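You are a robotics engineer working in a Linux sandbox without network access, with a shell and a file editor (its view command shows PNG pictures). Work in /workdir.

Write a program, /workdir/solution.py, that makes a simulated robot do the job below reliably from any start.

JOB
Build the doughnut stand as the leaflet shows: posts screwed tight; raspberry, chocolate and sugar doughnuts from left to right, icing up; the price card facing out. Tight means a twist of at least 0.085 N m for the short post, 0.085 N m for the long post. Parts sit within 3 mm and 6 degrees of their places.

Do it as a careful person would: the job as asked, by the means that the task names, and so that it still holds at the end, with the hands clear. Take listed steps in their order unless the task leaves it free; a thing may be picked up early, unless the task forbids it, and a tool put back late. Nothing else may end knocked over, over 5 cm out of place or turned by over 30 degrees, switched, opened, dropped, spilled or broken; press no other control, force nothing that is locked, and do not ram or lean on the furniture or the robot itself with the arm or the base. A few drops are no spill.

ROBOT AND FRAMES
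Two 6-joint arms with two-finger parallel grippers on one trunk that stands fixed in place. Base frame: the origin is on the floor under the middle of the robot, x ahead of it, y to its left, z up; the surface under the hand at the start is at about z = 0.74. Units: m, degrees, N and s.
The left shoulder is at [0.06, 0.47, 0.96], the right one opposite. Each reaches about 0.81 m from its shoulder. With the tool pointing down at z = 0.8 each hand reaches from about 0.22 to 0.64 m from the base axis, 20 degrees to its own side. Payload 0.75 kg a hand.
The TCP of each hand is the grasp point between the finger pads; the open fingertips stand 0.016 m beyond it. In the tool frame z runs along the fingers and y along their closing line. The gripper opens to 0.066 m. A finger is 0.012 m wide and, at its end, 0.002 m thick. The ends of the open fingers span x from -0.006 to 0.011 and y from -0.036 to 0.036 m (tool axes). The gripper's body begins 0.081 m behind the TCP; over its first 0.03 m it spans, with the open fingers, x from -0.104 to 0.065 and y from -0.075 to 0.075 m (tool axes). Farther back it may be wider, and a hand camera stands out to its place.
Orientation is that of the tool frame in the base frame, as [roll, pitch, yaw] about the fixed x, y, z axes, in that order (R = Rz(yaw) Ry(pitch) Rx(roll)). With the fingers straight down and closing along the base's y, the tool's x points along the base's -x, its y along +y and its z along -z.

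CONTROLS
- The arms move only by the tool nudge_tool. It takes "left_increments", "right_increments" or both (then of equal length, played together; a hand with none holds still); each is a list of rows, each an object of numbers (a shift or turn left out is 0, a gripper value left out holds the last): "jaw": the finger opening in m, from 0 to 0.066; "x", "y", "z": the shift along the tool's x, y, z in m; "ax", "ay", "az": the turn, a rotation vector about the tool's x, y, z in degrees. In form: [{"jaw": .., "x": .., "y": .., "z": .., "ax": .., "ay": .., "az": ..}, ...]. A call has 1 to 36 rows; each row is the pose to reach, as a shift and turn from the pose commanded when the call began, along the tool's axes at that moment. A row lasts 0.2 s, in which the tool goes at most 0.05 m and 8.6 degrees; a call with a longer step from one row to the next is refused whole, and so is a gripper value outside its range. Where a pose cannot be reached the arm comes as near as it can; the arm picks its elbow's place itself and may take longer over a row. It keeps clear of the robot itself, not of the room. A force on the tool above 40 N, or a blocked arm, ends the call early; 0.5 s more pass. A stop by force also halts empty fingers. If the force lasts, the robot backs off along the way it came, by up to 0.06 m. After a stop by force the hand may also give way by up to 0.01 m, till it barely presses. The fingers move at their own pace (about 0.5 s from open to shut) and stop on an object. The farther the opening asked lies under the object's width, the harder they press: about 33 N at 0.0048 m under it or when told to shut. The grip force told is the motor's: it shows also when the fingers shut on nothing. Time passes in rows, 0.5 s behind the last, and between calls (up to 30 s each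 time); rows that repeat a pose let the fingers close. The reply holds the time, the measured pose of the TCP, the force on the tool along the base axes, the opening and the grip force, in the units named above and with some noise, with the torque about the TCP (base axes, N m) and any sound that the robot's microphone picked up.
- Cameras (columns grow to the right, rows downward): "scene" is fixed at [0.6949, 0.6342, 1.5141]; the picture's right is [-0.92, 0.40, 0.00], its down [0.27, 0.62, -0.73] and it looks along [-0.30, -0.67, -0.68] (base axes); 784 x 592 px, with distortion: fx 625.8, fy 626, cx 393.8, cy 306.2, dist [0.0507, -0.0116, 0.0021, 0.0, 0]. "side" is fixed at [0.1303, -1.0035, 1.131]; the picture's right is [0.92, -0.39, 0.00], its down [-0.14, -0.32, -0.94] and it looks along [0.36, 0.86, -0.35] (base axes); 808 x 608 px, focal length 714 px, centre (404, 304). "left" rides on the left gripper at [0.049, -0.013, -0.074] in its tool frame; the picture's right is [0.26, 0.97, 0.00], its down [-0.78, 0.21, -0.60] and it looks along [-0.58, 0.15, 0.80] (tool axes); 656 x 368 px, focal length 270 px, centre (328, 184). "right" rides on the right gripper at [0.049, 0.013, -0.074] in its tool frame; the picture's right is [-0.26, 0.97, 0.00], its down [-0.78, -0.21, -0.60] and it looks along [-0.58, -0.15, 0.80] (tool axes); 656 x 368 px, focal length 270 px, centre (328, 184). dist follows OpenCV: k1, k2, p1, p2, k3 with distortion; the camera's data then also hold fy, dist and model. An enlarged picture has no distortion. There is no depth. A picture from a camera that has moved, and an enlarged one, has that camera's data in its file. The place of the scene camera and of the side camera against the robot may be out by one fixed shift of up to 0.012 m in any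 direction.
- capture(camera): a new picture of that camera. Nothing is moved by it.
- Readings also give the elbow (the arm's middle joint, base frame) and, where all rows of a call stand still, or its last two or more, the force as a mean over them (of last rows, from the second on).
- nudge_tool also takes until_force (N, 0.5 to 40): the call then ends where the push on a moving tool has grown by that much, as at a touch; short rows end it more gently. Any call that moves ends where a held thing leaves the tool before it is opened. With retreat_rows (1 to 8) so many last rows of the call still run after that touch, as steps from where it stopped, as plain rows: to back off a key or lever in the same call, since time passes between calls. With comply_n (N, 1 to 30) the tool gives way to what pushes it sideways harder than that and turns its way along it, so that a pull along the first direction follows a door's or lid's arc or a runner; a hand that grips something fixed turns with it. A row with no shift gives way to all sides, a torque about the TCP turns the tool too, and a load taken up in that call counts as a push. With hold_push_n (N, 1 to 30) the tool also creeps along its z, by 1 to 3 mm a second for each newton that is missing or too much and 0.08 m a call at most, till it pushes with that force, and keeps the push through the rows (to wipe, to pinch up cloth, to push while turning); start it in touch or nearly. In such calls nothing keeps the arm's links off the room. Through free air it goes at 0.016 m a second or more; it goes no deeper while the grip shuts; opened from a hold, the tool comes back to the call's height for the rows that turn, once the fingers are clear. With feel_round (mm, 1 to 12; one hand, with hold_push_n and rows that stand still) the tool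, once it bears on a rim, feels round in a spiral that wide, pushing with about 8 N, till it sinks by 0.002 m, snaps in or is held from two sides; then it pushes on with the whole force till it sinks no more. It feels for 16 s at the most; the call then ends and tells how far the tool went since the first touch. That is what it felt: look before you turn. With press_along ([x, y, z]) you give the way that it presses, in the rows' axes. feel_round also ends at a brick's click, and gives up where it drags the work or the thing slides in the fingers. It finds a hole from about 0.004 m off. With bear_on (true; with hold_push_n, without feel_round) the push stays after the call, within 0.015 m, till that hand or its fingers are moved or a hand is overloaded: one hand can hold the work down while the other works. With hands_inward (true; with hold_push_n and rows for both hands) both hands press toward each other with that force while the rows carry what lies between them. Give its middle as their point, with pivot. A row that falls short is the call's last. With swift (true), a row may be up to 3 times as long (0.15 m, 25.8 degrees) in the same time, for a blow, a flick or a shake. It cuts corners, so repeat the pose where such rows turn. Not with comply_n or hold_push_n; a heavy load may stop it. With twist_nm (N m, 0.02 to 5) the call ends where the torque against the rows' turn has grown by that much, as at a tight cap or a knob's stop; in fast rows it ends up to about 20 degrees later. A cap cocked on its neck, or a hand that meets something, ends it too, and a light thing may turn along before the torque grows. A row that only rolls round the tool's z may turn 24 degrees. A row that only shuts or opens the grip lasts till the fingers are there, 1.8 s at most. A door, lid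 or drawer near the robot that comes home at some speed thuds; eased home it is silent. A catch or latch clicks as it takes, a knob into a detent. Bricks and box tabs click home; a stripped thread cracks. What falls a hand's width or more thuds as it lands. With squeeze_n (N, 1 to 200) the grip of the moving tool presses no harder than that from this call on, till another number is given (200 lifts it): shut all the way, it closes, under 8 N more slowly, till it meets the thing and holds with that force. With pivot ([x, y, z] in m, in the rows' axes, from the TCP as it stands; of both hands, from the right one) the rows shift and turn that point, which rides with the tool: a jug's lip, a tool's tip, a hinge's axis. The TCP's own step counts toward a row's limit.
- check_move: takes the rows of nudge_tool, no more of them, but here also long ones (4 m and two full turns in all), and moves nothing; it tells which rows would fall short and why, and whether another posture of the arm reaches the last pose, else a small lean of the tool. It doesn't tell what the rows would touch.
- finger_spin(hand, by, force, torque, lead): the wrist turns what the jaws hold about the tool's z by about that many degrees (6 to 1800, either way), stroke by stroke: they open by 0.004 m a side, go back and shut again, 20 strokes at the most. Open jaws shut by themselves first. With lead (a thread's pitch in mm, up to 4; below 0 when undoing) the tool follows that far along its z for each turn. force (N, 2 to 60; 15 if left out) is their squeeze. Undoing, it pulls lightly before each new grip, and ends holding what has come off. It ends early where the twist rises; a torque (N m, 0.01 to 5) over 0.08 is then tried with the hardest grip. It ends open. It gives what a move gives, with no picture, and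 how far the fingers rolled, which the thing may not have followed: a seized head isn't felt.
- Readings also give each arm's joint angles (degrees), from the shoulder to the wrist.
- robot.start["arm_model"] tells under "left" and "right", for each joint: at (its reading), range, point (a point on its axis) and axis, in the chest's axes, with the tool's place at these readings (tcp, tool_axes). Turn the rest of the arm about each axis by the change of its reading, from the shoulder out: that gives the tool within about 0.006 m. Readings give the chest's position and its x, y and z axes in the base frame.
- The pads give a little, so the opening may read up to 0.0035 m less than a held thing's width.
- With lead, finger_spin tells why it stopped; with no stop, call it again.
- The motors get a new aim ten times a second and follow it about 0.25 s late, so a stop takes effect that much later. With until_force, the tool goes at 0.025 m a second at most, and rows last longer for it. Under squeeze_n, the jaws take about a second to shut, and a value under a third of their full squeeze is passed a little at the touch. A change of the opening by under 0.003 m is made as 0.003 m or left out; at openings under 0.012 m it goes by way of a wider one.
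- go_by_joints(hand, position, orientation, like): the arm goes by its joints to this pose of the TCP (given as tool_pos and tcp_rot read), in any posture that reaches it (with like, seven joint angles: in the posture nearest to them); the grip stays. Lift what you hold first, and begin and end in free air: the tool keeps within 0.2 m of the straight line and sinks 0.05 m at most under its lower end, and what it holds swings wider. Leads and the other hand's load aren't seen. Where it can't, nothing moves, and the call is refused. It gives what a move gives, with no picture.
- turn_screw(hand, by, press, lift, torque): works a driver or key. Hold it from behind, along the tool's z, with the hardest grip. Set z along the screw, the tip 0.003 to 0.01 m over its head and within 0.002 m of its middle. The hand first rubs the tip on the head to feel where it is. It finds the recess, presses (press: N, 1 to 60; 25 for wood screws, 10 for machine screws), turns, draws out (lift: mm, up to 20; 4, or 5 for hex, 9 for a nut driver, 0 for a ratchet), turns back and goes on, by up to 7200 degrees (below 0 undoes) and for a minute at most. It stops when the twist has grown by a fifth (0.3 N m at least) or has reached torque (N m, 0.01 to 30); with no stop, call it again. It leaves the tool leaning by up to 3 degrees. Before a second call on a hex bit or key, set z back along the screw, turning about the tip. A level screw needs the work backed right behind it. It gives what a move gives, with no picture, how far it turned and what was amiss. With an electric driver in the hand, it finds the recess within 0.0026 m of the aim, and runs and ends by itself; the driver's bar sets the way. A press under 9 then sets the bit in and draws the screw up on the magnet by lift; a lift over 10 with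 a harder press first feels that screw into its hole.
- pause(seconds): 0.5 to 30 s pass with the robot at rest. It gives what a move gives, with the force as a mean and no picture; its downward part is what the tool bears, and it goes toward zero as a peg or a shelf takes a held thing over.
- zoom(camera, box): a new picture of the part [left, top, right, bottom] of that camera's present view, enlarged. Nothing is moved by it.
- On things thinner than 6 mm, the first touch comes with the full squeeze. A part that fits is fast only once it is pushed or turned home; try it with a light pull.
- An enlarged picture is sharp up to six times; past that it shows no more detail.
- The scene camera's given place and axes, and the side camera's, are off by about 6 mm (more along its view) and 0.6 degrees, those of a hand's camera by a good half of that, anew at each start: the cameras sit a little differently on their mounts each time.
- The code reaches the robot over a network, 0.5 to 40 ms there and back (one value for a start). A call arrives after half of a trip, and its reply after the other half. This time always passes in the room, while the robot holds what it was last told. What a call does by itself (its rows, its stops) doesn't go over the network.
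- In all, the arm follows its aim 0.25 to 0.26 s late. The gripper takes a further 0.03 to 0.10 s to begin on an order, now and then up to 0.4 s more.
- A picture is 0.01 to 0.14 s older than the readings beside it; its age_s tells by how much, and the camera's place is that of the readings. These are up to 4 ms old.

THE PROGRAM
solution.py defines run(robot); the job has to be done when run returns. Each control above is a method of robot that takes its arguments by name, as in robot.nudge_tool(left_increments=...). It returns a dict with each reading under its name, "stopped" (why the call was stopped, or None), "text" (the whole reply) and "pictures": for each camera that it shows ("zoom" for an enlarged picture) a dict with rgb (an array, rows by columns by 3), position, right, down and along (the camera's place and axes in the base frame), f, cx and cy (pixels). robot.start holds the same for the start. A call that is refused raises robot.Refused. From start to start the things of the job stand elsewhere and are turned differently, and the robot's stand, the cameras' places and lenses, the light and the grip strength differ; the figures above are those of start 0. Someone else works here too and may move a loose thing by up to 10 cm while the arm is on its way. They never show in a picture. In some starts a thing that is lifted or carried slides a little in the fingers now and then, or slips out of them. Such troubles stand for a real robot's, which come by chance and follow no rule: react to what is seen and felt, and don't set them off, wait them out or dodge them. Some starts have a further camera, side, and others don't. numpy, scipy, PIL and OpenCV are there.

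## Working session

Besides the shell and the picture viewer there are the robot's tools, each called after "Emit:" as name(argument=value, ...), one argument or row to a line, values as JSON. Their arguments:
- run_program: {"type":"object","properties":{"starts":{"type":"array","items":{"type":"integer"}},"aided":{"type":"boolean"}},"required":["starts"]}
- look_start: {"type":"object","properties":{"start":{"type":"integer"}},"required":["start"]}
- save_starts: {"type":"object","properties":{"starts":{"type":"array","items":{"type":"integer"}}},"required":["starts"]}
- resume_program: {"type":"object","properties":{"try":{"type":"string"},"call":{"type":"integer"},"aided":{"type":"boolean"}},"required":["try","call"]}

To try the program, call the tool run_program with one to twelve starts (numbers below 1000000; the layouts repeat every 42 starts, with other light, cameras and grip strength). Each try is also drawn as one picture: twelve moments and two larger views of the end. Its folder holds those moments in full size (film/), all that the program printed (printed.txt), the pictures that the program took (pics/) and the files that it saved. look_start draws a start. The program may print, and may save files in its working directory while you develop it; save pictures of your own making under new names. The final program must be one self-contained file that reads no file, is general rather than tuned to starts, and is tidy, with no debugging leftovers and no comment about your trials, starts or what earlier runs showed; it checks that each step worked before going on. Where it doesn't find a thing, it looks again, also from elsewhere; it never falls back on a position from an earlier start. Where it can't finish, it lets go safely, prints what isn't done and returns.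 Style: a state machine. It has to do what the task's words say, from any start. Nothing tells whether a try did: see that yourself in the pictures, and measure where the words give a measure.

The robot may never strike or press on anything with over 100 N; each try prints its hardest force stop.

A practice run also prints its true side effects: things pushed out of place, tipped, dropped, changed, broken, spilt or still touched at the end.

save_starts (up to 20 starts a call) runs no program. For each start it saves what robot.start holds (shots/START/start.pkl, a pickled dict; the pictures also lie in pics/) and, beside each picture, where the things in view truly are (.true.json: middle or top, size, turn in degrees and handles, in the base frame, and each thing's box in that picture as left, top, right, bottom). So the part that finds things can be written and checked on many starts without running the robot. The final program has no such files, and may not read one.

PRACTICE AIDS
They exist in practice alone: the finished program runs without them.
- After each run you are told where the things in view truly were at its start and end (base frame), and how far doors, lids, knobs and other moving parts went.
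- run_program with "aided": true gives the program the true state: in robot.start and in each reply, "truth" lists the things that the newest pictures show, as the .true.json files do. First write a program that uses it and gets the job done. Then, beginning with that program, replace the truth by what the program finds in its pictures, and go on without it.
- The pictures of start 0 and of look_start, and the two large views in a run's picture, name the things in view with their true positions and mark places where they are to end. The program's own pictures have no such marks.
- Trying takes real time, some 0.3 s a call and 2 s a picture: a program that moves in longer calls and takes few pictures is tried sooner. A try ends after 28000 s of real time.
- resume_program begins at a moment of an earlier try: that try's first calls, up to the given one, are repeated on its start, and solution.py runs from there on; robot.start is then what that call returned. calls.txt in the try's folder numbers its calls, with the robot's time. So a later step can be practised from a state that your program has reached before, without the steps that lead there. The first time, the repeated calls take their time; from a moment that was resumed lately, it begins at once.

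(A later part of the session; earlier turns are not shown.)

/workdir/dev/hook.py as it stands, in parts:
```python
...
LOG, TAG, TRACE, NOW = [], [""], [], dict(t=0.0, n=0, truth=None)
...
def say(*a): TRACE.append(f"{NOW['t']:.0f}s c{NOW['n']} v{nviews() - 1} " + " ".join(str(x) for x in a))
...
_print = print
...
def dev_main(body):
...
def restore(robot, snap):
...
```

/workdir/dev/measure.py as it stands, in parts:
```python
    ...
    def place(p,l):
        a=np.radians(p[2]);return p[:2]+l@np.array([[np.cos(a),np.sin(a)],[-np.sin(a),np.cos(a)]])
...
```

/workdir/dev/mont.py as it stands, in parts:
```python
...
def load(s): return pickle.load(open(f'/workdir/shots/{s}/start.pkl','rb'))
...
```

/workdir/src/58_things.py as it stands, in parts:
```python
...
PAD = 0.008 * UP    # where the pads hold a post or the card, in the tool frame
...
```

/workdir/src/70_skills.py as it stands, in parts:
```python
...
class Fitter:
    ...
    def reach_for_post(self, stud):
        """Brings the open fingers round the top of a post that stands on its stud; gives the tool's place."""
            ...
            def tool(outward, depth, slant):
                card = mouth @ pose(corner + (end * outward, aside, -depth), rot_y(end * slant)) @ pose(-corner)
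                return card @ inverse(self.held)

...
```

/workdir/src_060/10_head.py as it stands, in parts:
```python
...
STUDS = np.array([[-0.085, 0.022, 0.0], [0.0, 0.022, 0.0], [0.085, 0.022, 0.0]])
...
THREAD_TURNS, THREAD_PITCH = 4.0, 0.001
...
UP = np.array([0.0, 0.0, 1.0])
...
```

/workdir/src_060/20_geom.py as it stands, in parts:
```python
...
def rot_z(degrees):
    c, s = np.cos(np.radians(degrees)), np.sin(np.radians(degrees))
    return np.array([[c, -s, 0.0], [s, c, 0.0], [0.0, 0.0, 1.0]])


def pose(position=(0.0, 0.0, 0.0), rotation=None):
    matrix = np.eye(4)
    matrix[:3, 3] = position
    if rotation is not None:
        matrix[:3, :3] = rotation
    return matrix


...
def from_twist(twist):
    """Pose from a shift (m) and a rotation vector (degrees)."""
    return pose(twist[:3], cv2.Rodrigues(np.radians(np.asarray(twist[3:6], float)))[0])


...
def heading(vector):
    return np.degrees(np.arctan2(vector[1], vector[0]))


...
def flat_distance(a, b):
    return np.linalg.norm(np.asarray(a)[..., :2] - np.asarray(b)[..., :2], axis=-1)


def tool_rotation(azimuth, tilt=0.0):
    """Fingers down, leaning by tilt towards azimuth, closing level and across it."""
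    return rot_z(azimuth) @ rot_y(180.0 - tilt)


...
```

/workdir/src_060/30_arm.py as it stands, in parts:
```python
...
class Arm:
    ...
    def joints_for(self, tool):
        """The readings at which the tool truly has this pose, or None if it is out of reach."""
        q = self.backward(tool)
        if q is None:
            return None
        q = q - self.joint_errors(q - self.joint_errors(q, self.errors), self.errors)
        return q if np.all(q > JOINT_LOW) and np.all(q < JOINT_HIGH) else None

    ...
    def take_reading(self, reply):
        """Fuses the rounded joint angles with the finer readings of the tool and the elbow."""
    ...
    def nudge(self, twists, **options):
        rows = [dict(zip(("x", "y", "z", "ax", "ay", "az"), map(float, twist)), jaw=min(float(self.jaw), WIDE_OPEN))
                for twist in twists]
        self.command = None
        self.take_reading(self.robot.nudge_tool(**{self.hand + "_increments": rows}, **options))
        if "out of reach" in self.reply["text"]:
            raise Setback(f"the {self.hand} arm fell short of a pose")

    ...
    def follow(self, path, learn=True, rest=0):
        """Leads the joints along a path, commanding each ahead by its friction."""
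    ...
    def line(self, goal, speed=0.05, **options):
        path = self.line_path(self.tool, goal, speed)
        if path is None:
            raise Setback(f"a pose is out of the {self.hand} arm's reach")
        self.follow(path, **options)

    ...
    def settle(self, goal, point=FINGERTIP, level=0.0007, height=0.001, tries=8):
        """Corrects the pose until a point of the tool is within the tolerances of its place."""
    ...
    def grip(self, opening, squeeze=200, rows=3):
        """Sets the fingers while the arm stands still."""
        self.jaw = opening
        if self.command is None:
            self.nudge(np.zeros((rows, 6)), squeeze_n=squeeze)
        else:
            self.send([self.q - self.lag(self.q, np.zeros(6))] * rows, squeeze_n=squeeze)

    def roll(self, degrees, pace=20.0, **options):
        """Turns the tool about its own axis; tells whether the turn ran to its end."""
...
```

View /workdir/out/ends60.png

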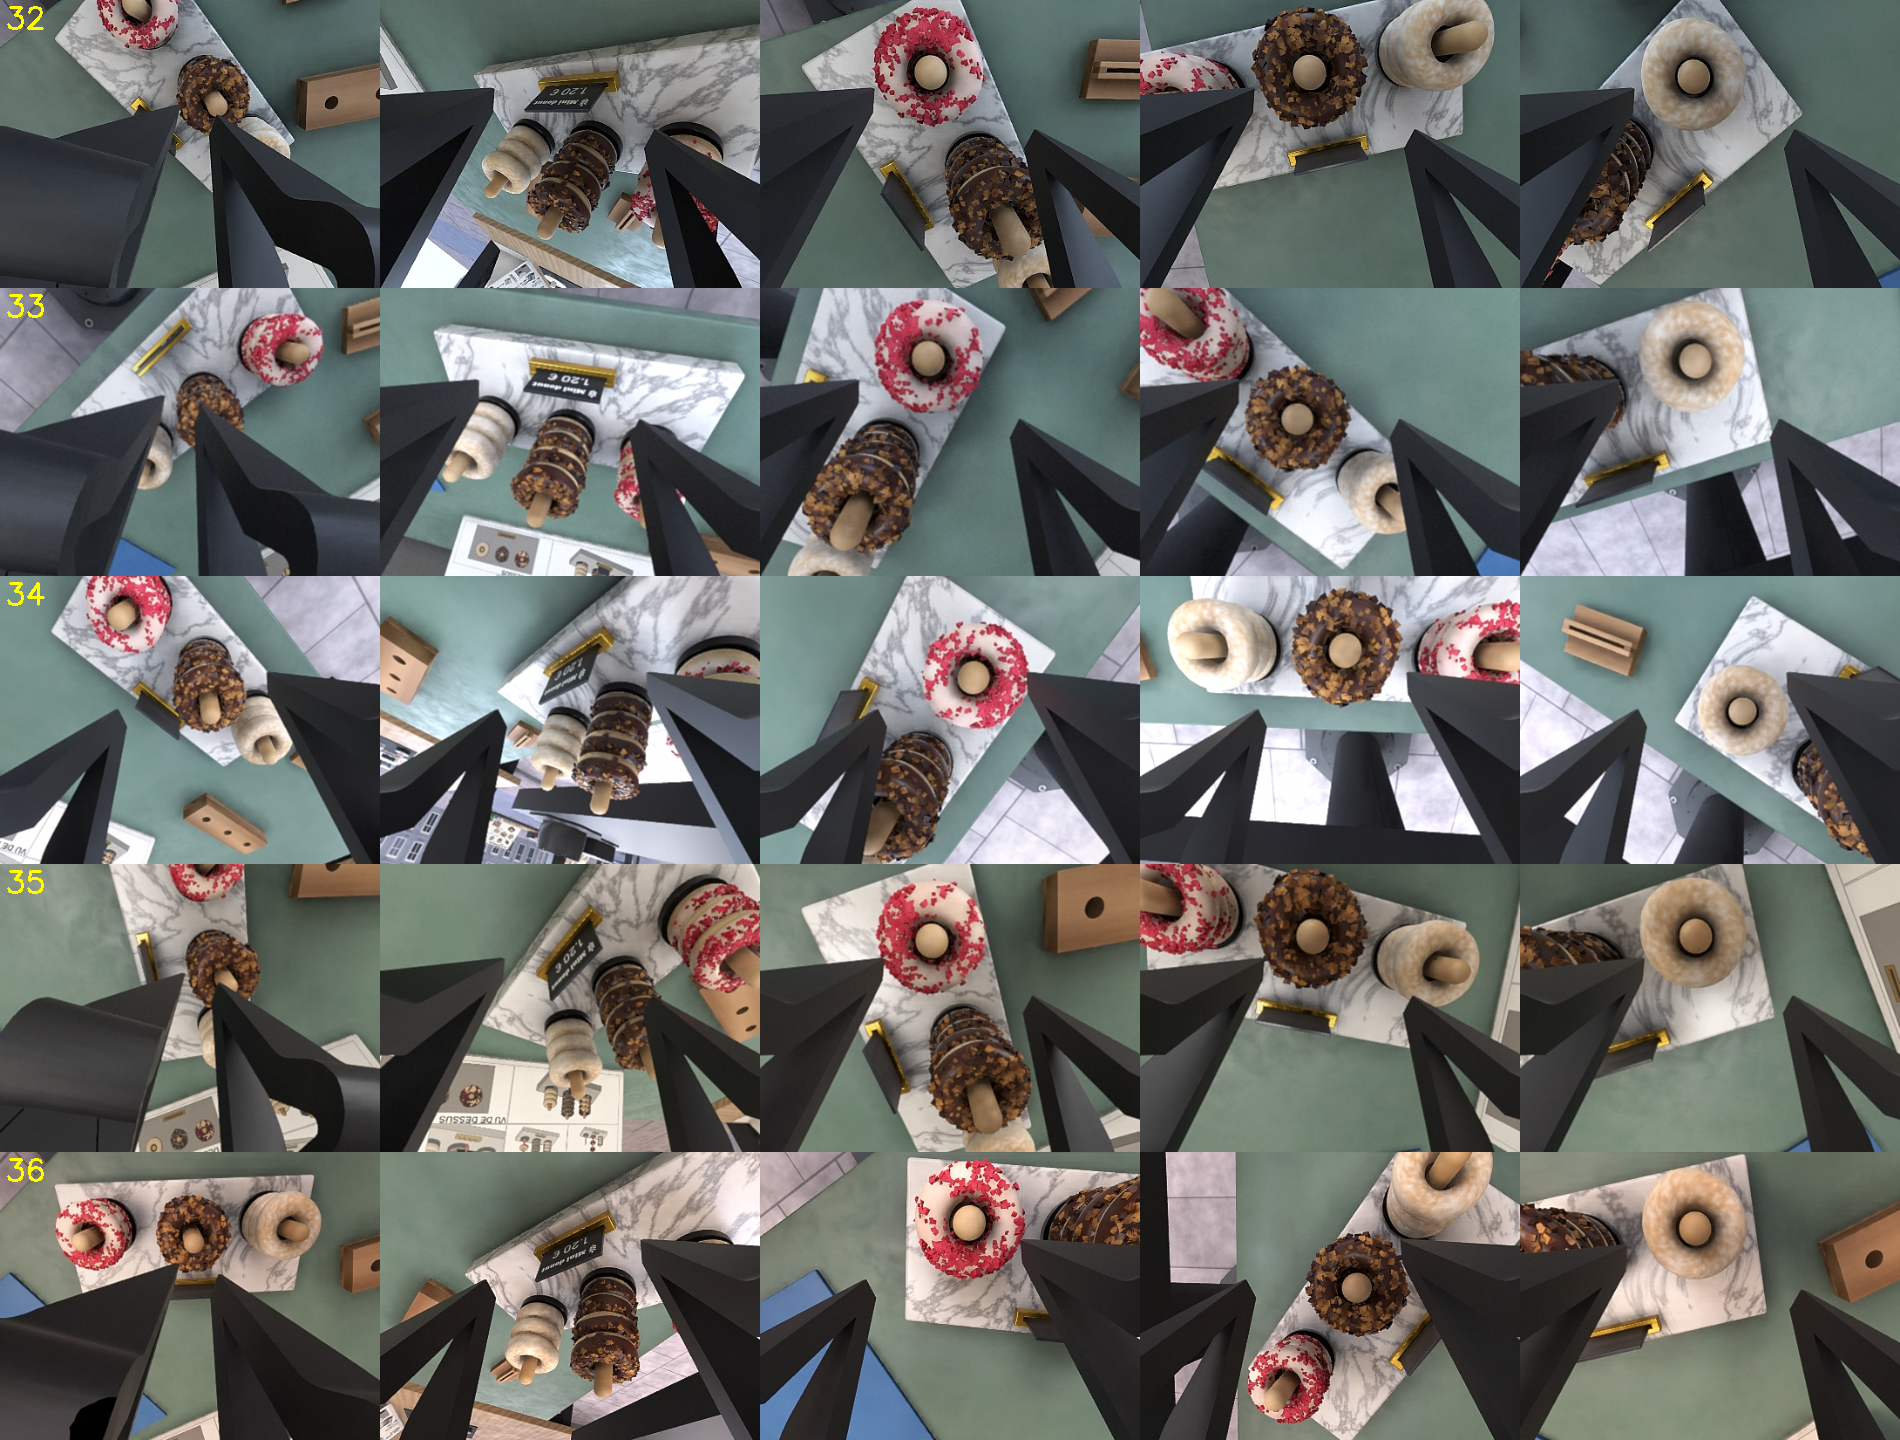

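View /workdir/out/ends61.png

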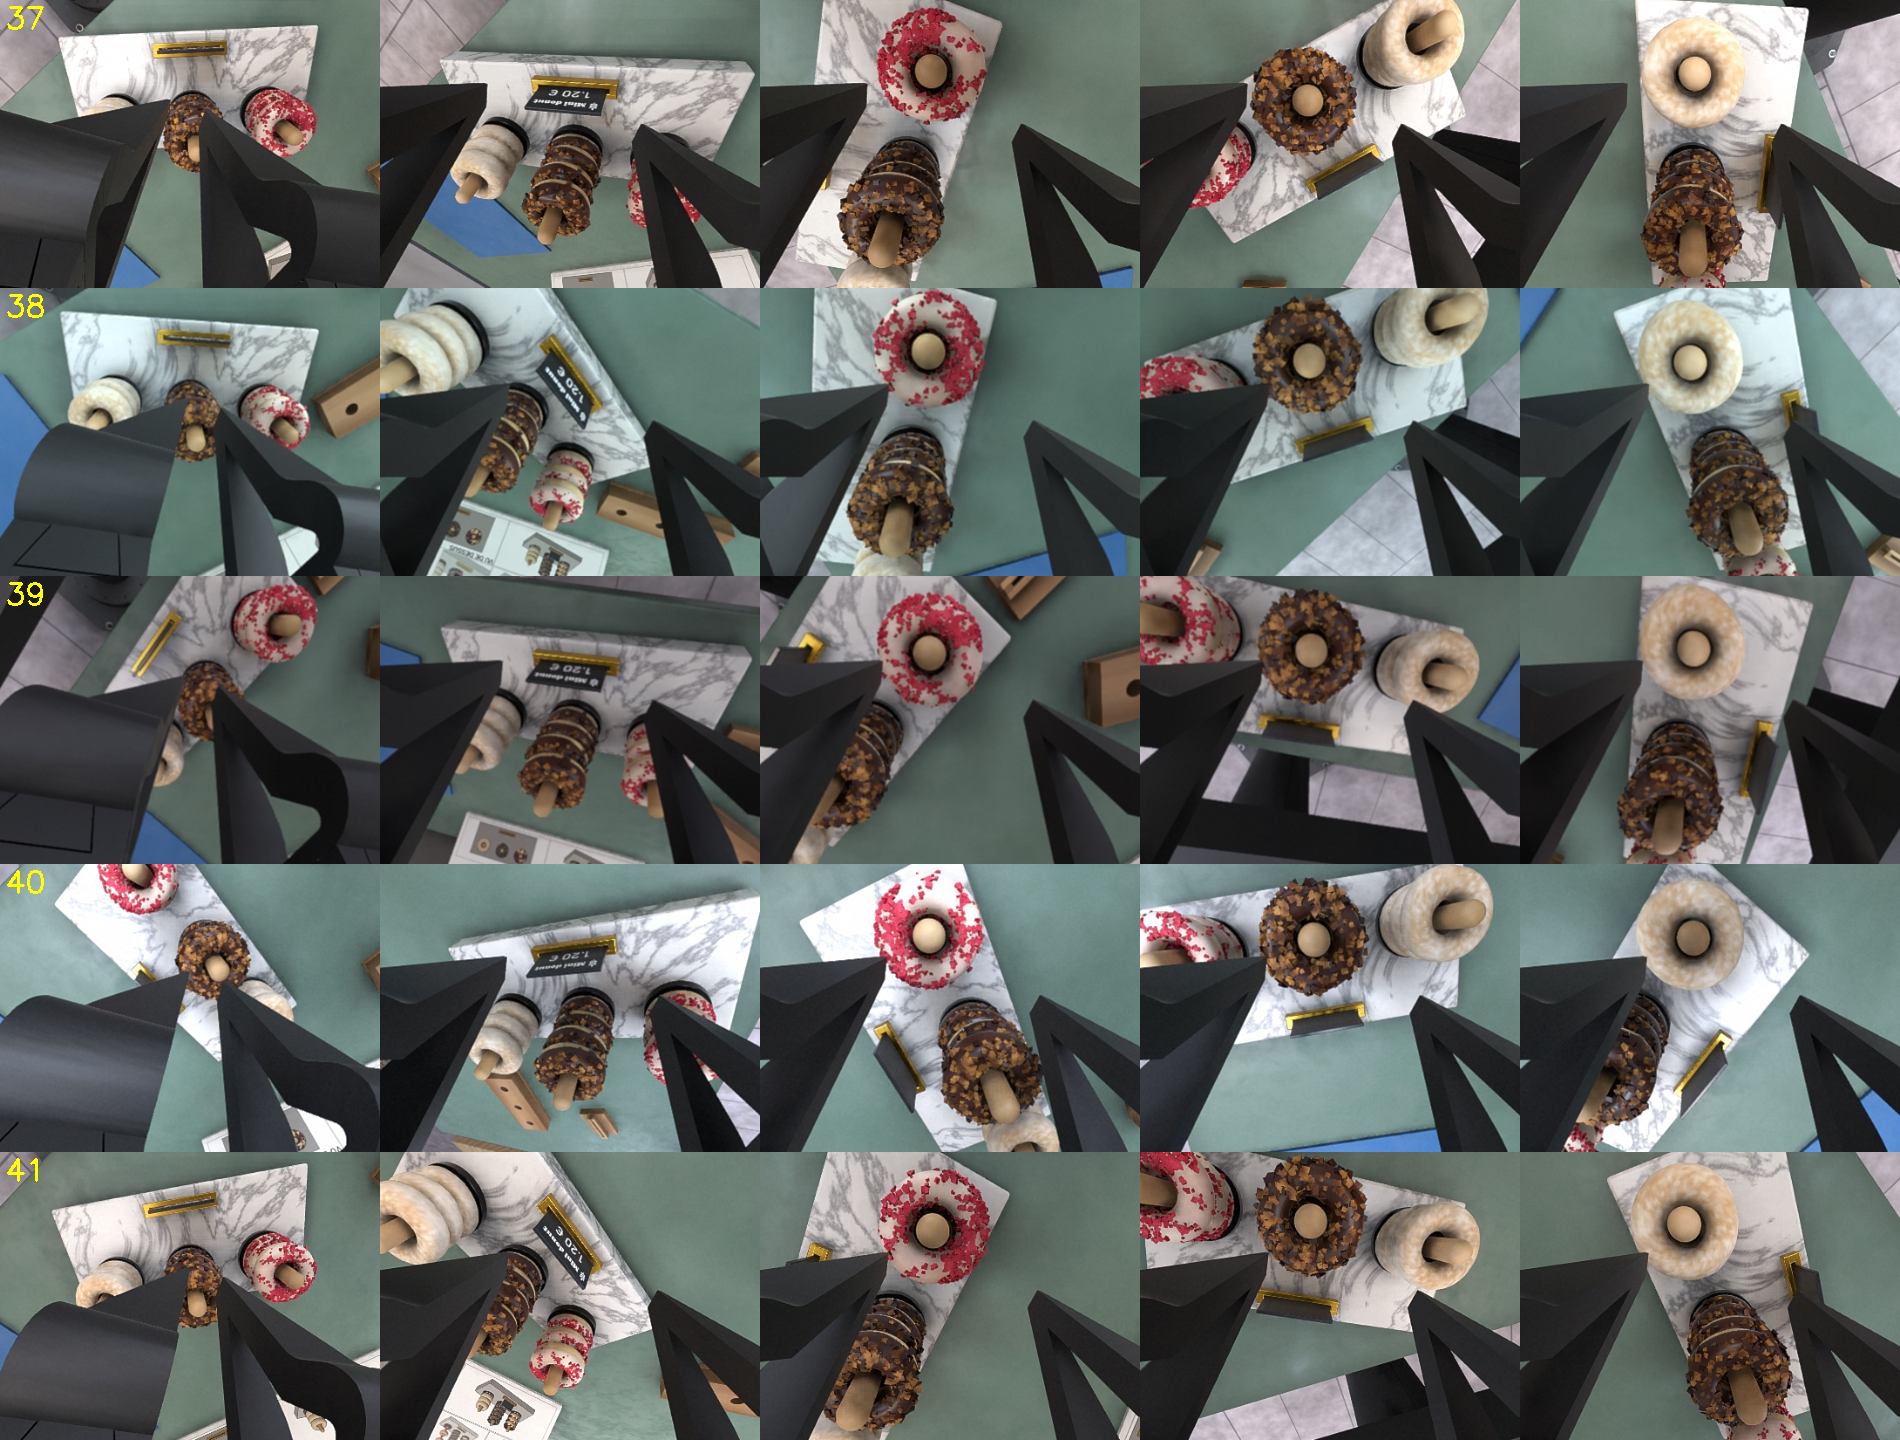

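```bash
cd /workdir; cat runs/024*/printed.txt | cut -c1-420; grep -l "dt [0-9]" runs/*/printed.txt | while read f; do echo $f; cut -c1-250 $f; done; cat > dev/tops.py <<'EOF'
import glob,os,sys,json,cv2,numpy as np
studs={'060_start36':[(319.6,17.6),(367,88),(414,159)],'061_start37':[(470,122),(424,51),(377,-20)],'061_start38':[(523,203),(482,129),(441,55)]}
rows=[]
for r,S in studs.items():
    ps=sorted(glob.glob(f'/workdir/runs/{r}/pics/*.png'),key=lambda p:int(os.path.basename(p).split('_')[0]));ims=[]
    for p in ps:
        j=json.load(open(p[:-3]+'json'));pos=np.array(j['position'])
        for s in S:
            if np.linalg.norm(pos[:2]*1e3-s)<35 and j['along'][2]<-0.93 and 0.93<pos[2]<1.03:
                d=np.r_[np.array(s)/1e3,0.83]-pos;u=int(328+270*(d@j['right'])/(d@j['along']));v=int(184+270*(d@j['down'])/(d@j['along']))
                im=cv2.copyMakeBorder(cv2.imread(p),200,200,200,200,0)[v+120:v+280,u+120:u+280].copy();cv2.putText(im,r[-2:]+':'+os.path.basename(p).split('_')[0],(2,14),0,.5,(0,255,255),1);ims.append(im)
    while len(ims)%11: ims.append(np.zeros((160,160,3),np.uint8))
    rows+=[np.hstack(ims[i:i+11]) for i in range(0,len(ims),11)]
cv2.imwrite('/workdir/out/tops.png',np.vstack(rows))
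EOF
python3 dev/tops.py
```

```text
down [np.float64(0.06), np.float64(0.09)] (-98.0, 0.823)
down [np.float64(0.08), np.float64(0.09)] (-32.0, 0.822)
down [np.float64(0.11), np.float64(0.08)] (32.0, 0.821)
down [np.float64(0.09), np.float64(0.07)] (100.0, 0.82)
N 6 6.1 7/7/52 4/9/4 4/9/-44 5/5/-93 4/1/-142 3/4/-161 3/13/-162 8/13/-162
N 10 9.5 6/7/-165 4/4/-165 4/5/-165 2/4/-165
N 14 13.0 5/5/-167 6/2/-167 3/8/-167 5/7/-167
N 18 16.0 5/7/-168 5/8/-168 4/9/-168 3/12/-168
N 30 21.8 4/9/-170 3/5/-170 2/4/-170 5/7/-170 5/5/-170 6/9/-170 1/2/-170 8/8/-170
slow 9/-170 13/-170 18/-171 19/-171
fast 13/-171 16/-171 6/-171 12/-171
closing 14/-171 14/-171 13/-171 14/-171
deep 12/-171 10/-171 9/-171 10/-172
spin True/-172 False/-172 False/-172 False/-172
calls 445 t 1428.0 views 5 cpu 4
runs/052_start48/printed.txt
start 1352 0.0258
(12, 24, 36, 48, 60, 72) 1351 1423 dt 1.7 None None 0.0126 1384
refused row 1 steps farther than a row can; nothing moved
(24, 48, 72) 1408 1457 dt 1.6 None None 0.0126 1430 1389
refused row 1 steps farther than a row can; nothing moved
calls 47 t 1437.5 views 0 cpu 1 MB 111
```

View /workdir/out/tops.png

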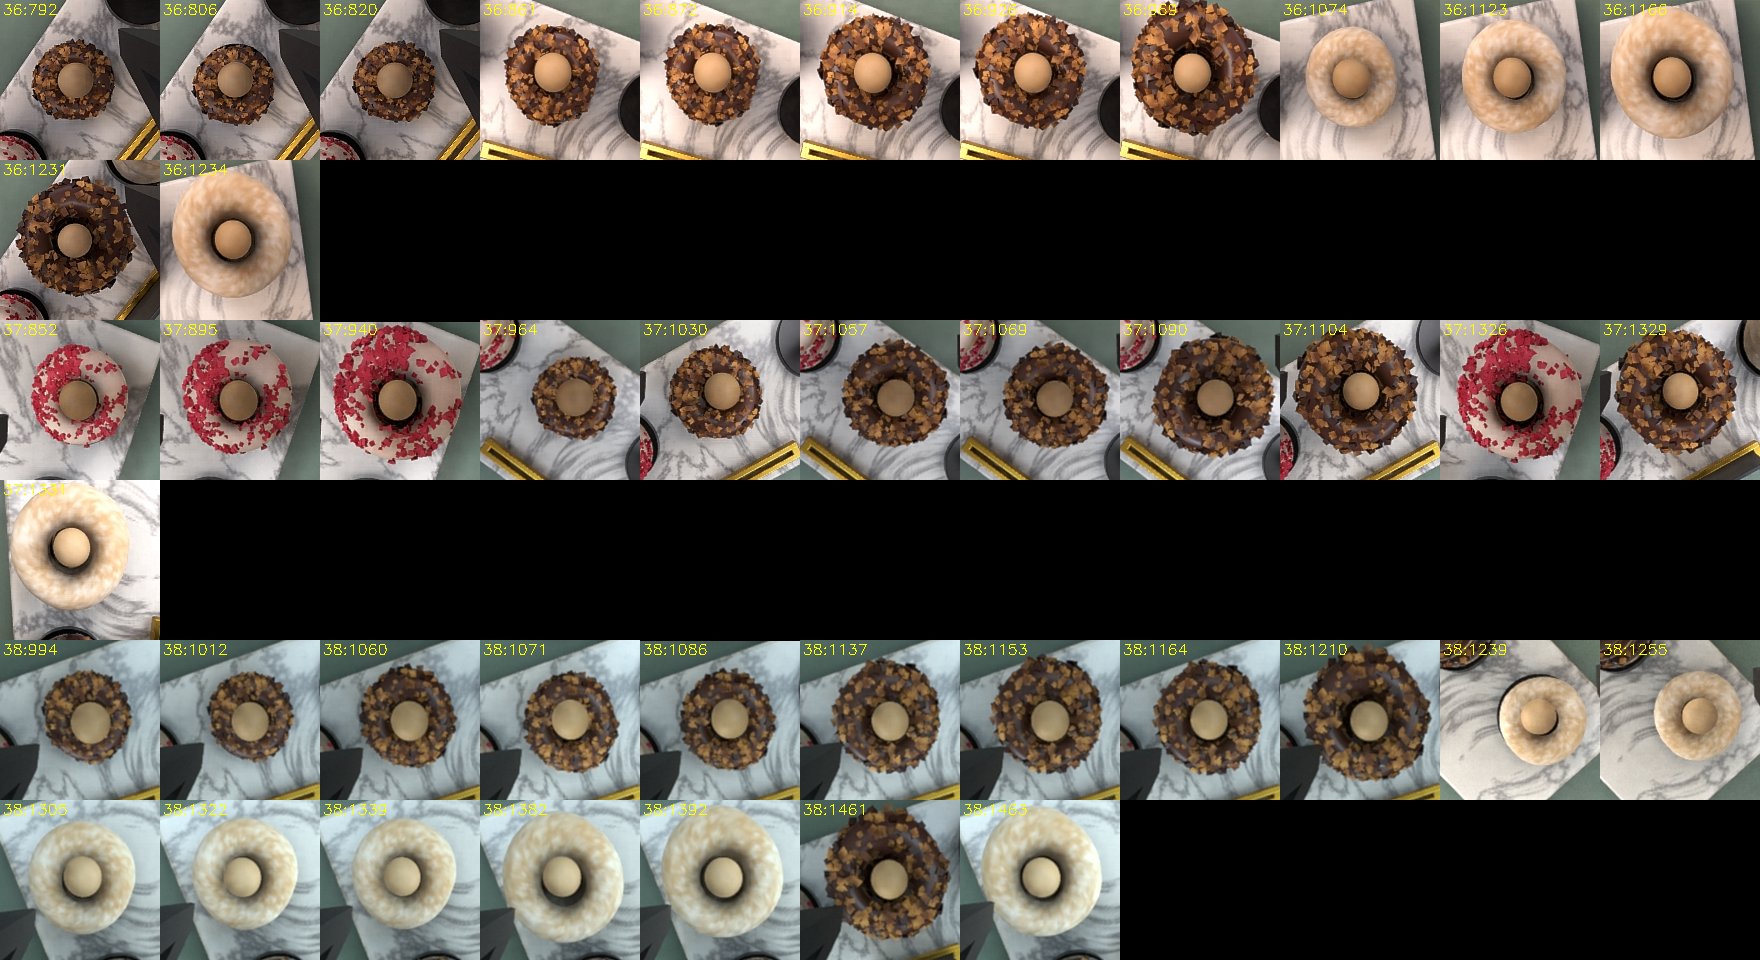

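```bash
cd /workdir; sed -i "s/j\['along'\]\[2\]<-0.93/-0.93<=j['along'][2]<-0.87/" dev/tops.py; python3 dev/tops.py; for f in runs/050*/printed.txt runs/051*/printed.txt; do echo $f; cut -c1-420 $f; done
```

```text
runs/050_start48/printed.txt
754s Traceback (most recent call last):   File "solution.py", line 2874, in body     job, f, arm, place, yaw, tq = post_rig(robot, 1)                                   ~~~~~~~~^^^^^^^^^^   File "solution.py", line 2869, in post_rig     yaw()     ~~~^^   File "solution.py", line 2867, in yaw     return round(np.unwrap(Y, period=360)[0] - np.unwrap(Y, period=360)[-1])                  ~~~~~~~~~~~~~~~~~~~
calls 5 t 754.1 views 1 cpu 1 MB 135
runs/051_start48/printed.txt
thresholds 0.02.1390 0.02.1430 0.03X1450 0.04X1451 0.05X1452 0.06X1452 0.07X1454 0.08X1455 23.2
steps 1352 54/9 56/7 58/9 60/10 62/8 64/8 66/6 68/8 70/3 72/9 74/8 76/9 78/10 80/6 82/8 83/4 86/5 88/4 90/7 91/10 93/3 96/7 97/8 99/7 p3 p8 p6
steps 1354 55/10 57/8 59/7 61/7 63/9 65/6 67/11 69/9 71/8 73/12 75/9 77/7 79/4 81/7 83/8 85/7 87/8 89/7 91/13 93/6 95/10 97/6 99/7 101/6 p6 p8 p9
steps 1353 54/4 56/4 58/3 60/2 62/4 64/10 66/5 68/8 70/12 72/6 74/7 76/7 78/9 81/5 82/10 84/10 86/11 88/9 91/7 93/10 95/5 97/10 99/10 101/9 p10 p7 p7
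squeeze 1353 4.7:1391 6.1:1431 9.9:1450 13.2:1451 15.8:1453 23.2:1456
swift 1352 1426 1459/13/12.6 1459/11/12.6 1461/13/6.4 1461/15/12.9
slam 1459 1459 1462/-5/0.0 1457/1/0.0 1457/7/0.0 1457/6/0.0
aside 1454 1453 1453/7/0.0 1453/6/0.0 1453/5/0.0 1453/4/0.0
deep 1453 1453 1453/5/0.0 1453/-1/0.0 1453/7/0.0 1453/4/0.0
long_slow 1453 1453 1453/5/0.0 1453/5/0.0 1453/8/0.0 1453/4/0.0
wedge 1453 1453 1453/5/0.0 1453/3/0.0 1453/4/0.0 1453/8/0.0
calls 534 t 1833.9 views 1 cpu 3 MB 135
```

View /workdir/out/tops.png

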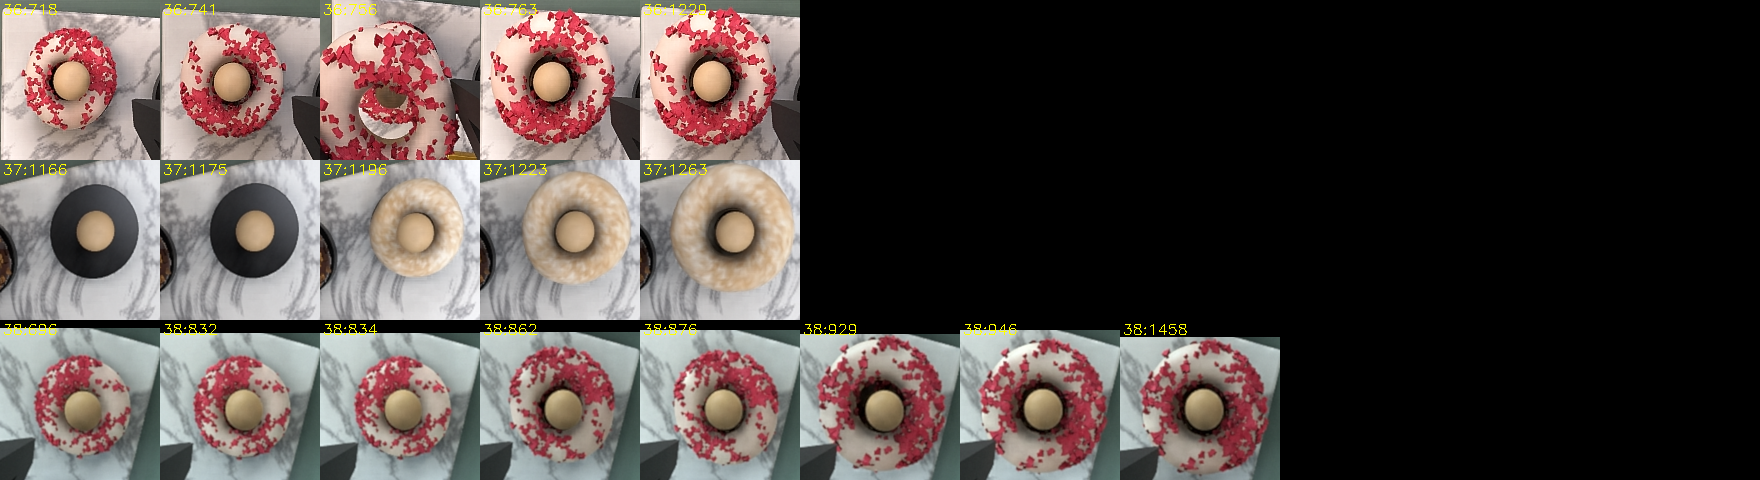

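```bash
cd /workdir; ls runs/051_start48 runs/052_start48; cat dev/resume.py; for r in 059_start96 059_start99 055_start87; do echo $r; grep "tighten\|stand_post\|== call.*POSTS\|roll" runs/$r/trace.txt | cut -c1-100 | head -60; done
```

```text
runs/051_start48:
calls.txt
film.png
log.pkl
printed.txt
solution.py
trace.txt

runs/052_start48:
calls.txt
film.png
log.pkl
printed.txt
solution.py
trace.txt
# resume.py RUN CALL [experiments]: builds solution.py that goes on from the last snapshot at or before CALL
import sys,pickle,zlib,base64,glob;sys.path.insert(0,'/workdir/dev')
import numpy as np
from common import source
def build(snap,names):
    blob=base64.b64encode(zlib.compress(pickle.dumps(snap))).decode()
    s=source()+open('/workdir/dev/hook.py').read()+f'\nimport zlib,base64\nSNAP=pickle.loads(zlib.decompress(base64.b64decode("{blob}")))\n'+''.join(open(f'/workdir/dev/{a}.py').read() for a in names)
    compile(s,'solution.py','exec');open('/workdir/solution.py','w').write(s);print('resume at call',snap['call'],snap.get('state'),len(s)//1000,'kB')
if __name__=='__main__':
    log=pickle.load(open(sorted(glob.glob(f'/workdir/runs/{sys.argv[1]}*'))[-1]+'/log.pkl','rb'))
    snap=[e for e in log if e.get('what')=='snap' and e['call']<=int(sys.argv[2])][-1]
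    v=[e for e in log if e.get('what')=='bench'][-1]['veins'];v=v if isinstance(v,dict) else dict(left=v,right=v)
    snap['bench']['veins']={h:x.astype(np.float16) for h,x in v.items()}
    build(snap,sys.argv[3:])
059_start96
551s c344 v95 == call 344 POSTS
566s c355 v99 stand_post 1
588s c377 v101 == call 377 POSTS
588s c377 v101 tighten 1
664s c427 v102    roll 50 True {'twist_nm': 0.085} [333.5  31.6 873.4] 21.0
672s c431 v102    roll 50 True {'twist_nm': 0.085} [333.2  31.5 873.6] 21.0
678s c436 v102    roll 50 False {'twist_nm': 0.085} [334.1  32.  873.6] 21.5
687s c442 v102    roll 35 True {} [333.9  31.9 874. ] 20.8
695s c447 v102    roll 35 True {} [333.3  31.1 874.6] 21.2
702s c451 v102    roll 35 True {} [333.9  31.9 874.8] 21.0
705s c453 v102 == call 453 POSTS
723s c465 v106 stand_post 0
750s c493 v108 == call 493 POSTS
750s c493 v108 tighten 0
841s c551 v109    roll 50 False {'twist_nm': 0.085} [335.7 -52.4 854.5] 20.8
849s c556 v109    roll 35 True {} [336.5 -52.4 855.7] 21.4
856s c560 v109    roll 35 True {} [336.3 -52.3 856. ] 21.0
863s c564 v109    roll 35 True {} [337.2 -52.4 856.5] 20.7
866s c566 v109 == call 566 POSTS
893s c580 v113 stand_post 2
914s c604 v115 == call 604 POSTS
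914s c604 v115 tighten 2
990s c652 v116    roll 50 True {'twist_nm': 0.085} [331.5 115.9 852.4] 21.0
1000s c658 v116    roll 50 True {'twist_nm': 0.085} [332.6 117.7 852.7] 21.1
1008s c662 v116    roll 50 True {'twist_nm': 0.085} [332.6 117.3 852.5] 21.3
1016s c666 v116    roll 50 True {'twist_nm': 0.085} [332.8 117.5 851.9] 20.7
1023s c670 v116    roll 50 True {'twist_nm': 0.085} [333.2 118.3 852.1] 21.0
1032s c676 v116    roll 50 False {'twist_nm': 0.085} [333.  118.4 852.7] 21.2
1043s c684 v116    roll 35 True {} [333.2 118.6 852. ] 21.2
1051s c690 v116    roll 35 True {} [332.1 116.6 853.6] 21.5
1059s c694 v116    roll 35 True {} [332.  116.3 853.7] 20.8
059_start99
460s c303 v68 == call 303 POSTS
477s c317 v72 stand_post 1
498s c338 v74 == call 338 POSTS
498s c338 v74 tighten 1
581s c395 v75    roll 50 True {'twist_nm': 0.085} [359.8   2.2 875.8] 21.8
589s c399 v75    roll 50 True {'twist_nm': 0.085} [361.9   4.4 875.8] 21.6
599s c405 v75    roll 50 True {'twist_nm': 0.085} [358.7   0.7 872.7] 21.8
605s c410 v75    roll 50 False {'twist_nm': 0.085} [359.6   2.8 874.3] 22.3
613s c415 v75    roll 35 True {} [359.9   2.4 874.3] 22.2
620s c419 v75    roll 35 True {} [359.9   2.6 875.1] 22.5
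630s c426 v75    roll 35 True {} [359.9   2.6 874.8] 22.0
633s c428 v75 == call 428 POSTS
650s c439 v79 stand_post 0
671s c461 v81 == call 461 POSTS
671s c461 v81 tighten 0
762s c515 v82    roll 50 False {'twist_nm': 0.085} [420.8 -57.8 852.4] 22.1
771s c522 v82    roll 35 True {} [421.3 -57.5 853.4] 22.5
779s c527 v82    roll 35 True {} [420.5 -57.4 854. ] 21.6
787s c531 v82    roll 35 True {} [420.4 -57.6 854.7] 22.2
790s c533 v82 == call 533 POSTS
813s c548 v86 stand_post 2
834s c571 v88 == call 571 POSTS
834s c571 v88 tighten 2
911s c621 v89    roll 50 True {'twist_nm': 0.085} [299.   60.9 853.7] 22.2
918s c625 v89    roll 50 True {'twist_nm': 0.085} [298.7  60.7 854.2] 21.9
926s c629 v89    roll 50 True {'twist_nm': 0.085} [299.5  61.4 854.7] 22.6
935s c634 v89    roll 50 True {'twist_nm': 0.085} [299.5  61.5 854.9] 22.5
942s c639 v89    roll 50 False {'twist_nm': 0.085} [299.3  62.  851.9] 22.0
950s c644 v89    roll 35 True {} [298.8  61.  852.3] 22.2
959s c650 v89    roll 35 True {} [298.6  60.8 852.7] 22.1
967s c656 v89    roll 35 True {} [298.1  59.7 854. ] 21.7
055_start87
508s c332 v72 == call 332 POSTS
523s c343 v76 stand_post 1
544s c363 v78 == call 363 POSTS
544s c363 v78 tighten 1
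622s c411 v79    roll 50 True {'twist_nm': 0.085} [342.1  66.5 873. ] 21.0
632s c417 v79    roll 50 True {'twist_nm': 0.085} [343.4  67.7 873. ] 20.8
642s c422 v79    roll 50 True {'twist_nm': 0.085} [345.5  70.7 874.4] 21.5
650s c426 v79    roll 50 True {'twist_nm': 0.085} [346.   70.6 874.9] 21.0
660s c432 v79    roll 50 True {'twist_nm': 0.085} [345.   69.7 873.4] 21.0
668s c436 v79    roll 50 True {'twist_nm': 0.085} [345.8  70.4 873.8] 20.6
677s c441 v79    roll 50 True {'twist_nm': 0.085} [344.9  69.6 873.8] 20.5
686s c445 v79    roll 50 True {'twist_nm': 0.085} [344.3  68.8 874. ] 20.2
692s c450 v79    roll 50 False {'twist_nm': 0.085} [345.3  71.  873. ] 20.8
701s c456 v79    roll 35 True {} [344.9  69.5 873.1] 21.0
708s c460 v79    roll 35 True {} [345.3  70.2 873.6] 20.7
717s c466 v79    roll 35 True {} [345.8  70.8 873.8] 21.0
720s c468 v79 == call 468 POSTS
738s c479 v83 stand_post 0
764s c508 v85 == call 508 POSTS
764s c508 v85 tighten 0
843s c557 v86    roll 50 True {'twist_nm': 0.085} [260.6  87.4 853.1] 20.8
853s c562 v86    roll 50 True {'twist_nm': 0.085} [260.4  86.9 851.2] 21.1
863s c568 v86    roll 50 True {'twist_nm': 0.085} [261.8  88.  852.3] 21.3
872s c572 v86    roll 50 True {'twist_nm': 0.085} [261.9  88.3 852.6] 21.2
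879s c576 v86    roll 50 False {'twist_nm': 0.085} [260.9  87.3 852.6] 21.0
888s c582 v86    roll 35 True {} [261.9  88.1 852.7] 21.0
896s c586 v86    roll 35 True {} [262.   88.3 853. ] 20.9
903s c590 v86    roll 35 True {} [262.1  88.5 853.4] 21.5
906s c592 v86 == call 592 POSTS
923s c603 v90 stand_post 2
946s c625 v92 == call 625 POSTS
946s c625 v92 tighten 2
1030s c682 v93    roll 50 True {'twist_nm': 0.085} [428.3  51.8 853. ] 21.0
1041s c689 v93    roll 50 True {'twist_nm': 0.085} [424.7  46.7 852.7] 20.7
1051s c695 v93    roll 50 True {'twist_nm': 0.085} [427.8  51.  851.3] 20.9
1062s c702 v93    roll 50 True {'twist_nm': 0.085} [427.5  50.2 853.8] 20.7
1071s c707 v93    roll 50 True {'twist_nm': 0.085} [427.6  50.6 852.4] 20.7
1082s c714 v93    roll 50 True {'twist_nm': 0.085} [428.1  51.4 853.2] 20.8
1092s c720 v93    roll 50 True {'twist_nm': 0.085} [426.   48.7 852.1] 20.7
1102s c725 v93    roll 50 True {'twist_nm': 0.085} [428.8  52.  852.6] 20.6
1111s c730 v93    roll 50 True {'twist_nm': 0.085} [427.3  50.  853.5] 21.2
1119s c735 v93    roll 50 True {'twist_nm': 0.085} [427.2  49.9 853.3] 20.4
1129s c741 v93    roll 50 True {'twist_nm': 0.07} [428.6  52.2 855.8] 21.0
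1140s c749 v93    roll 50 True {'twist_nm': 0.07} [428.3  51.7 850.1] 20.7
1151s c756 v93    roll 50 False {'twist_nm': 0.07} [427.1  49.6 852.4] 20.9
1160s c762 v93    roll 35 True {} [427.2  49.3 851.9] 21.6
1169s c768 v93    roll 35 True {} [428.   51.  854.3] 20.5
1177s c773 v93    roll 35 True {} [427.5  50.2 851.6] 21.1
```

```bash
cd /workdir; cat > dev/x_rig.py <<'EOF'


class Rig:
    def __init__(s, robot):
        s.robot = robot; s.job = restore(robot, SNAP); s.f = s.job.fitter; arm = s.arm = s.f.arm
        s.place = arm.tool[:3, 3] - 0.04 * UP; s.Y = []; s.base0 = None
        s.stud = int(np.argmin(flat_distance(s.f.stand.place(STUDS), s.place)))
        s.find()

    def find(s):
        arm = s.arm; arm.grip(0.036, rows=4); arm.line(pose(s.place + 0.04 * UP, arm.tool[:3, :3]))
        s.f.measure = lambda *a, **k: 0
        s.place = s.f.reach_for_post(s.stud) - THREAD_TURNS * THREAD_PITCH * UP

    def yaw(s):
        p = [x for x in NOW["truth"] if "post" in x["name"] and "centre" in x and flat_distance(x["centre"], s.place) < 0.03]
        b = [x for x in NOW["truth"] if "base" in x["name"]]
        s.Y.append(p[0]["yaw"] - b[0]["yaw"]); s.base = np.r_[np.array(b[0]["centre"][:2]) * 1e3, b[0]["yaw"]]
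        return round(np.unwrap(s.Y, period=360)[0] - np.unwrap(s.Y, period=360)[-1])

    def state(s):
        y = s.yaw(); moved = s.base0 is not None and np.abs(s.base - s.base0).max() > 0.5; s.base0 = s.base
        return f"{y:+d}" + ("" if 0.012 < s.arm.opening < 0.0133 else "/o%.1f" % (s.arm.opening * 1e3)) + ("/MOVED%s" % s.base if moved else "") + ("X" if s.arm.reply["stopped"] else "")

    def regrip(s, start=-100, dz=0.0, dx=0.0, shut=True, jaw=0.03):
        arm = s.arm; arm.grip(jaw, rows=4)
        goal = lambda: pose(s.place + dz * UP, tool_rotation(heading(-arm.tool[:3, 0]))) @ pose((dx, 0, 0))
        arm.line(pose(s.place + dz * UP, tool_rotation(heading(-arm.tool[:3, 0]))))
        arm.roll(start - arm.side * arm.q[5])
        arm.settle(goal(), level=0.001, height=0.0015, tries=3)
        if shut: arm.grip(0.0, 200, rows=5)

    def loosen(s, to=-22):
        s.regrip(-60); s.arm.roll(min(to - s.yaw() - 2, -3), pace=8)
        return s.yaw()

    def flick(s, angles, **k):
        arm = s.arm; command = arm.command
        arm.nudge([(0, 0, 0, 0, 0, a) for a in angles], **k)
        arm.command = None if arm.reply["stopped"] else command + np.eye(6)[5] * arm.side * angles[-1]

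    def about_vertical(s, T, deg, speed):
        c = np.r_[s.place[:2], 0]
        s.arm.follow([s.arm.joints_for(pose(c, rot_z(-a)) @ pose(-c) @ T) for a in np.arange(0, deg + 0.1, speed)], learn=False)

    def trial(s, name, stroke, n=3, rounds=2):
        out = [name]
        try:
            for r in range(rounds):
                out.append(f"|{s.loosen()}:")
                for k in range(n):
                    stroke(-140 + 50 * k + 25 * r); out.append(s.state())
                    if "MOVED" in out[-1] or s.arm.opening < 0.011: s.find()
        except (Setback, s.robot.Refused) as e:
            out.append(str(e)[:100]); s.find()
        _print(*out)
EOF
cat > dev/x_tq3.py <<'EOF'


def body(robot):
    R = Rig(robot); arm = R.arm; _print("as left", R.state())
    def plain(a): R.regrip(a); arm.roll(35, pace=2.5)
    def proof(a): R.regrip(a); arm.roll(35, pace=1.2, twist_nm=0.085)
    def swift(a): R.regrip(a); R.flick((25, 50, 75), swift=True)
    def fast(a): R.regrip(a); R.flick((23, 46, 69, 92))
    def deep(a): R.regrip(a, dz=-0.025); arm.roll(35, pace=2.5)
    def wedge(t):
        def go(a):
            R.regrip(a, dz=-0.005); T = arm.tool @ pose(PAD) @ from_twist((0, 0, 0, t, 0, 0)) @ pose(-PAD)
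            arm.line(T, learn=False); R.about_vertical(T, 32, 4)
        return go
    def aside(a):
        R.regrip(a); T = arm.tool @ pose((0, 0.008, 0)); arm.line(T, learn=False); R.about_vertical(T, 32, 4)
    def slam(a): R.regrip(a, shut=False, jaw=0.045); arm.jaw = 0.0; arm.roll(70, pace=10, squeeze_n=200)
    def edge(dx):
        def go(a): R.regrip(a, dx=dx); R.about_vertical(arm.tool, 36, 3)
        return go
    def spin(a):
        R.regrip(a); arm.command = None; arm.take_reading(robot.finger_spin(hand=arm.hand, by=60, force=60, torque=0.085)); say(arm.reply["text"])
    R.trial("plain", plain); R.trial("proof", proof, 1, 5); R.trial("deep", deep); R.trial("fast", fast); R.trial("swift", swift)
    R.trial("spin", spin, 1, 2); R.trial("slam", slam); R.trial("aside", aside, 3, 1); R.trial("wedge4", wedge(4), 3, 1); R.trial("wedge9", wedge(9), 3, 1)
    R.trial("edge+4", edge(0.004), 3, 1); R.trial("edge-4", edge(-0.004), 3, 1); R.trial("edge-9", edge(-0.009), 3, 1)
run = dev_main(body)
EOF
python3 dev/resume.py 059_start96 566 x_rig x_tq3
```

```text
resume at call 566 POSTS 834 kB
```

Emit:
resume_program(
  try="059_start96",
  call=566,
  aided=true,
)

```text
start 96: the program ran to its end; ended at 1681 s after 602 calls; force stops 0; side effects: none; picture: runs/062_start96/film.png
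truly, at the start (base frame, m): marble stand base middle [0.474, 0.026, 0.762], turned 93.0 degrees; price card middle [0.361, 0.228, 0.775], turned -99.0 degrees; slate disc middle [0.349, 0.076, 0.744], turned -79.0 degrees; mini raspberry doughnut middle [0.47, -0.322, 0.756], turned 102.0 degrees; mini raspberry doughnut middle [0.649, -0.254, 0.756], turned -104.0 degrees; mini raspberry doughnut middle [0.342, -0.499, 0.75], turned 170.0 degrees; slate disc middle [0.663, -0.086, 0.744], turned -143.0 degrees; mini chocolate doughnut middle [0.387, -0.34, 0.756], turned -57.0 degrees; mini chocolate doughnut middle [0.535, -0.22, 0.756], turned 10.0 degrees; mini chocolate doughnut middle [0.572, -0.386, 0.756], turned 77.0 degrees; mini chocolate doughnut middle [0.452, -0.239, 0.756], turned 144.0 degrees; slate disc middle [0.692, 0.301, 0.744], turned -41.0 degrees; mini sugar doughnut middle [0.489, -0.405, 0.756], turned -149.0 degrees; mini sugar doughnut middle [0.693, -0.412, 0.754], turned -95.0 degrees; mini sugar doughnut middle [0.553, -0.303, 0.756], turned -15.0 degrees; short post middle [0.553, 0.281, 0.79], turned -123.0 degrees
truly, at the end (base frame, m): marble stand base middle [0.349, 0.025, 0.762], turned 88.0 degrees; price card middle [0.361, 0.228, 0.775], turned -99.0 degrees; slate disc middle [0.324, -0.06, 0.772], turned -2.0 degrees; mini raspberry doughnut middle [0.47, -0.322, 0.756], turned 102.0 degrees; mini raspberry doughnut middle [0.649, -0.254, 0.756], turned -104.0 degrees; mini raspberry doughnut middle [0.342, -0.499, 0.75], turned 170.0 degrees; slate disc middle [0.33, 0.111, 0.772], turned -140.0 degrees; mini chocolate doughnut middle [0.387, -0.34, 0.756], turned -57.0 degrees; mini chocolate doughnut middle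 [0.535, -0.22, 0.756], turned 10.0 degrees; mini chocolate doughnut middle [0.572, -0.386, 0.756], turned 77.0 degrees; mini chocolate doughnut middle [0.452, -0.239, 0.756], turned 144.0 degrees; slate disc middle [0.326, 0.025, 0.772], turned -73.0 degrees; mini sugar doughnut middle [0.489, -0.405, 0.756], turned -149.0 degrees; mini sugar doughnut middle [0.693, -0.412, 0.754], turned -95.0 degrees; mini sugar doughnut middle [0.553, -0.303, 0.756], turned -15.0 degrees; short post middle [0.323, -0.059, 0.819], turned -179.0 degrees
as left +0/o35.8
plain |-12: -2 -2 -1 |-14: +20/MOVED[356.  33.  91.] +20 +20
proof |20: +20/MOVED[355.  33.  91.]X |19: +19/MOVED[355.  33.  90.]X |19: +19/MOVED[355.  32.  90.]X |19: +19/MOVED[354.  32.  90.]X |19: +19
deep |19: +19/MOVED[354.  31.  90.] +19 +20 |19: +20 +20 +20
fast |20: +20 +20/MOVED[353.  31.  90.] +20/o8.9 |20: +20/MOVED[353.  30.  90.] +19/MOVED[353.  30.  89.] +19/o10.5
swift |19: +19 +19/MOVED[353.  29.  89.] +19/MOVED[352.  29.  89.] |19: +19 +19 +19
spin |19: +19/o21.7X |19: +19/o21.7X
slam |18: +18 +18 +19/MOVED[352.  28.  89.] |19: +19/MOVED[351.  28.  89.] +19/MOVED[352.  28.  89.] +19/MOVED[351.  28.  89.]
aside |19: +19 +18/MOVED[350.  27.  88.] the base is not where it was
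wedge4 |18: +18/MOVED[350.  26.  88.] +18 +18
wedge9 |18: +18/o14.3 +18/o14.4 +18/o14.3
edge+4 |18: +18/o9.3/MOVED[349.  26.  88.] +18/o9.2/MOVED[349.  25.  88.] +18/o7.6
edge-4 |18: +18 +18 +18
edge-9 |18: the right arm was stopped: stopped in row 13 (right hand): the held thing left the tool; the command
calls 602 t 1681.5 views 27 cpu 9 MB 160
```

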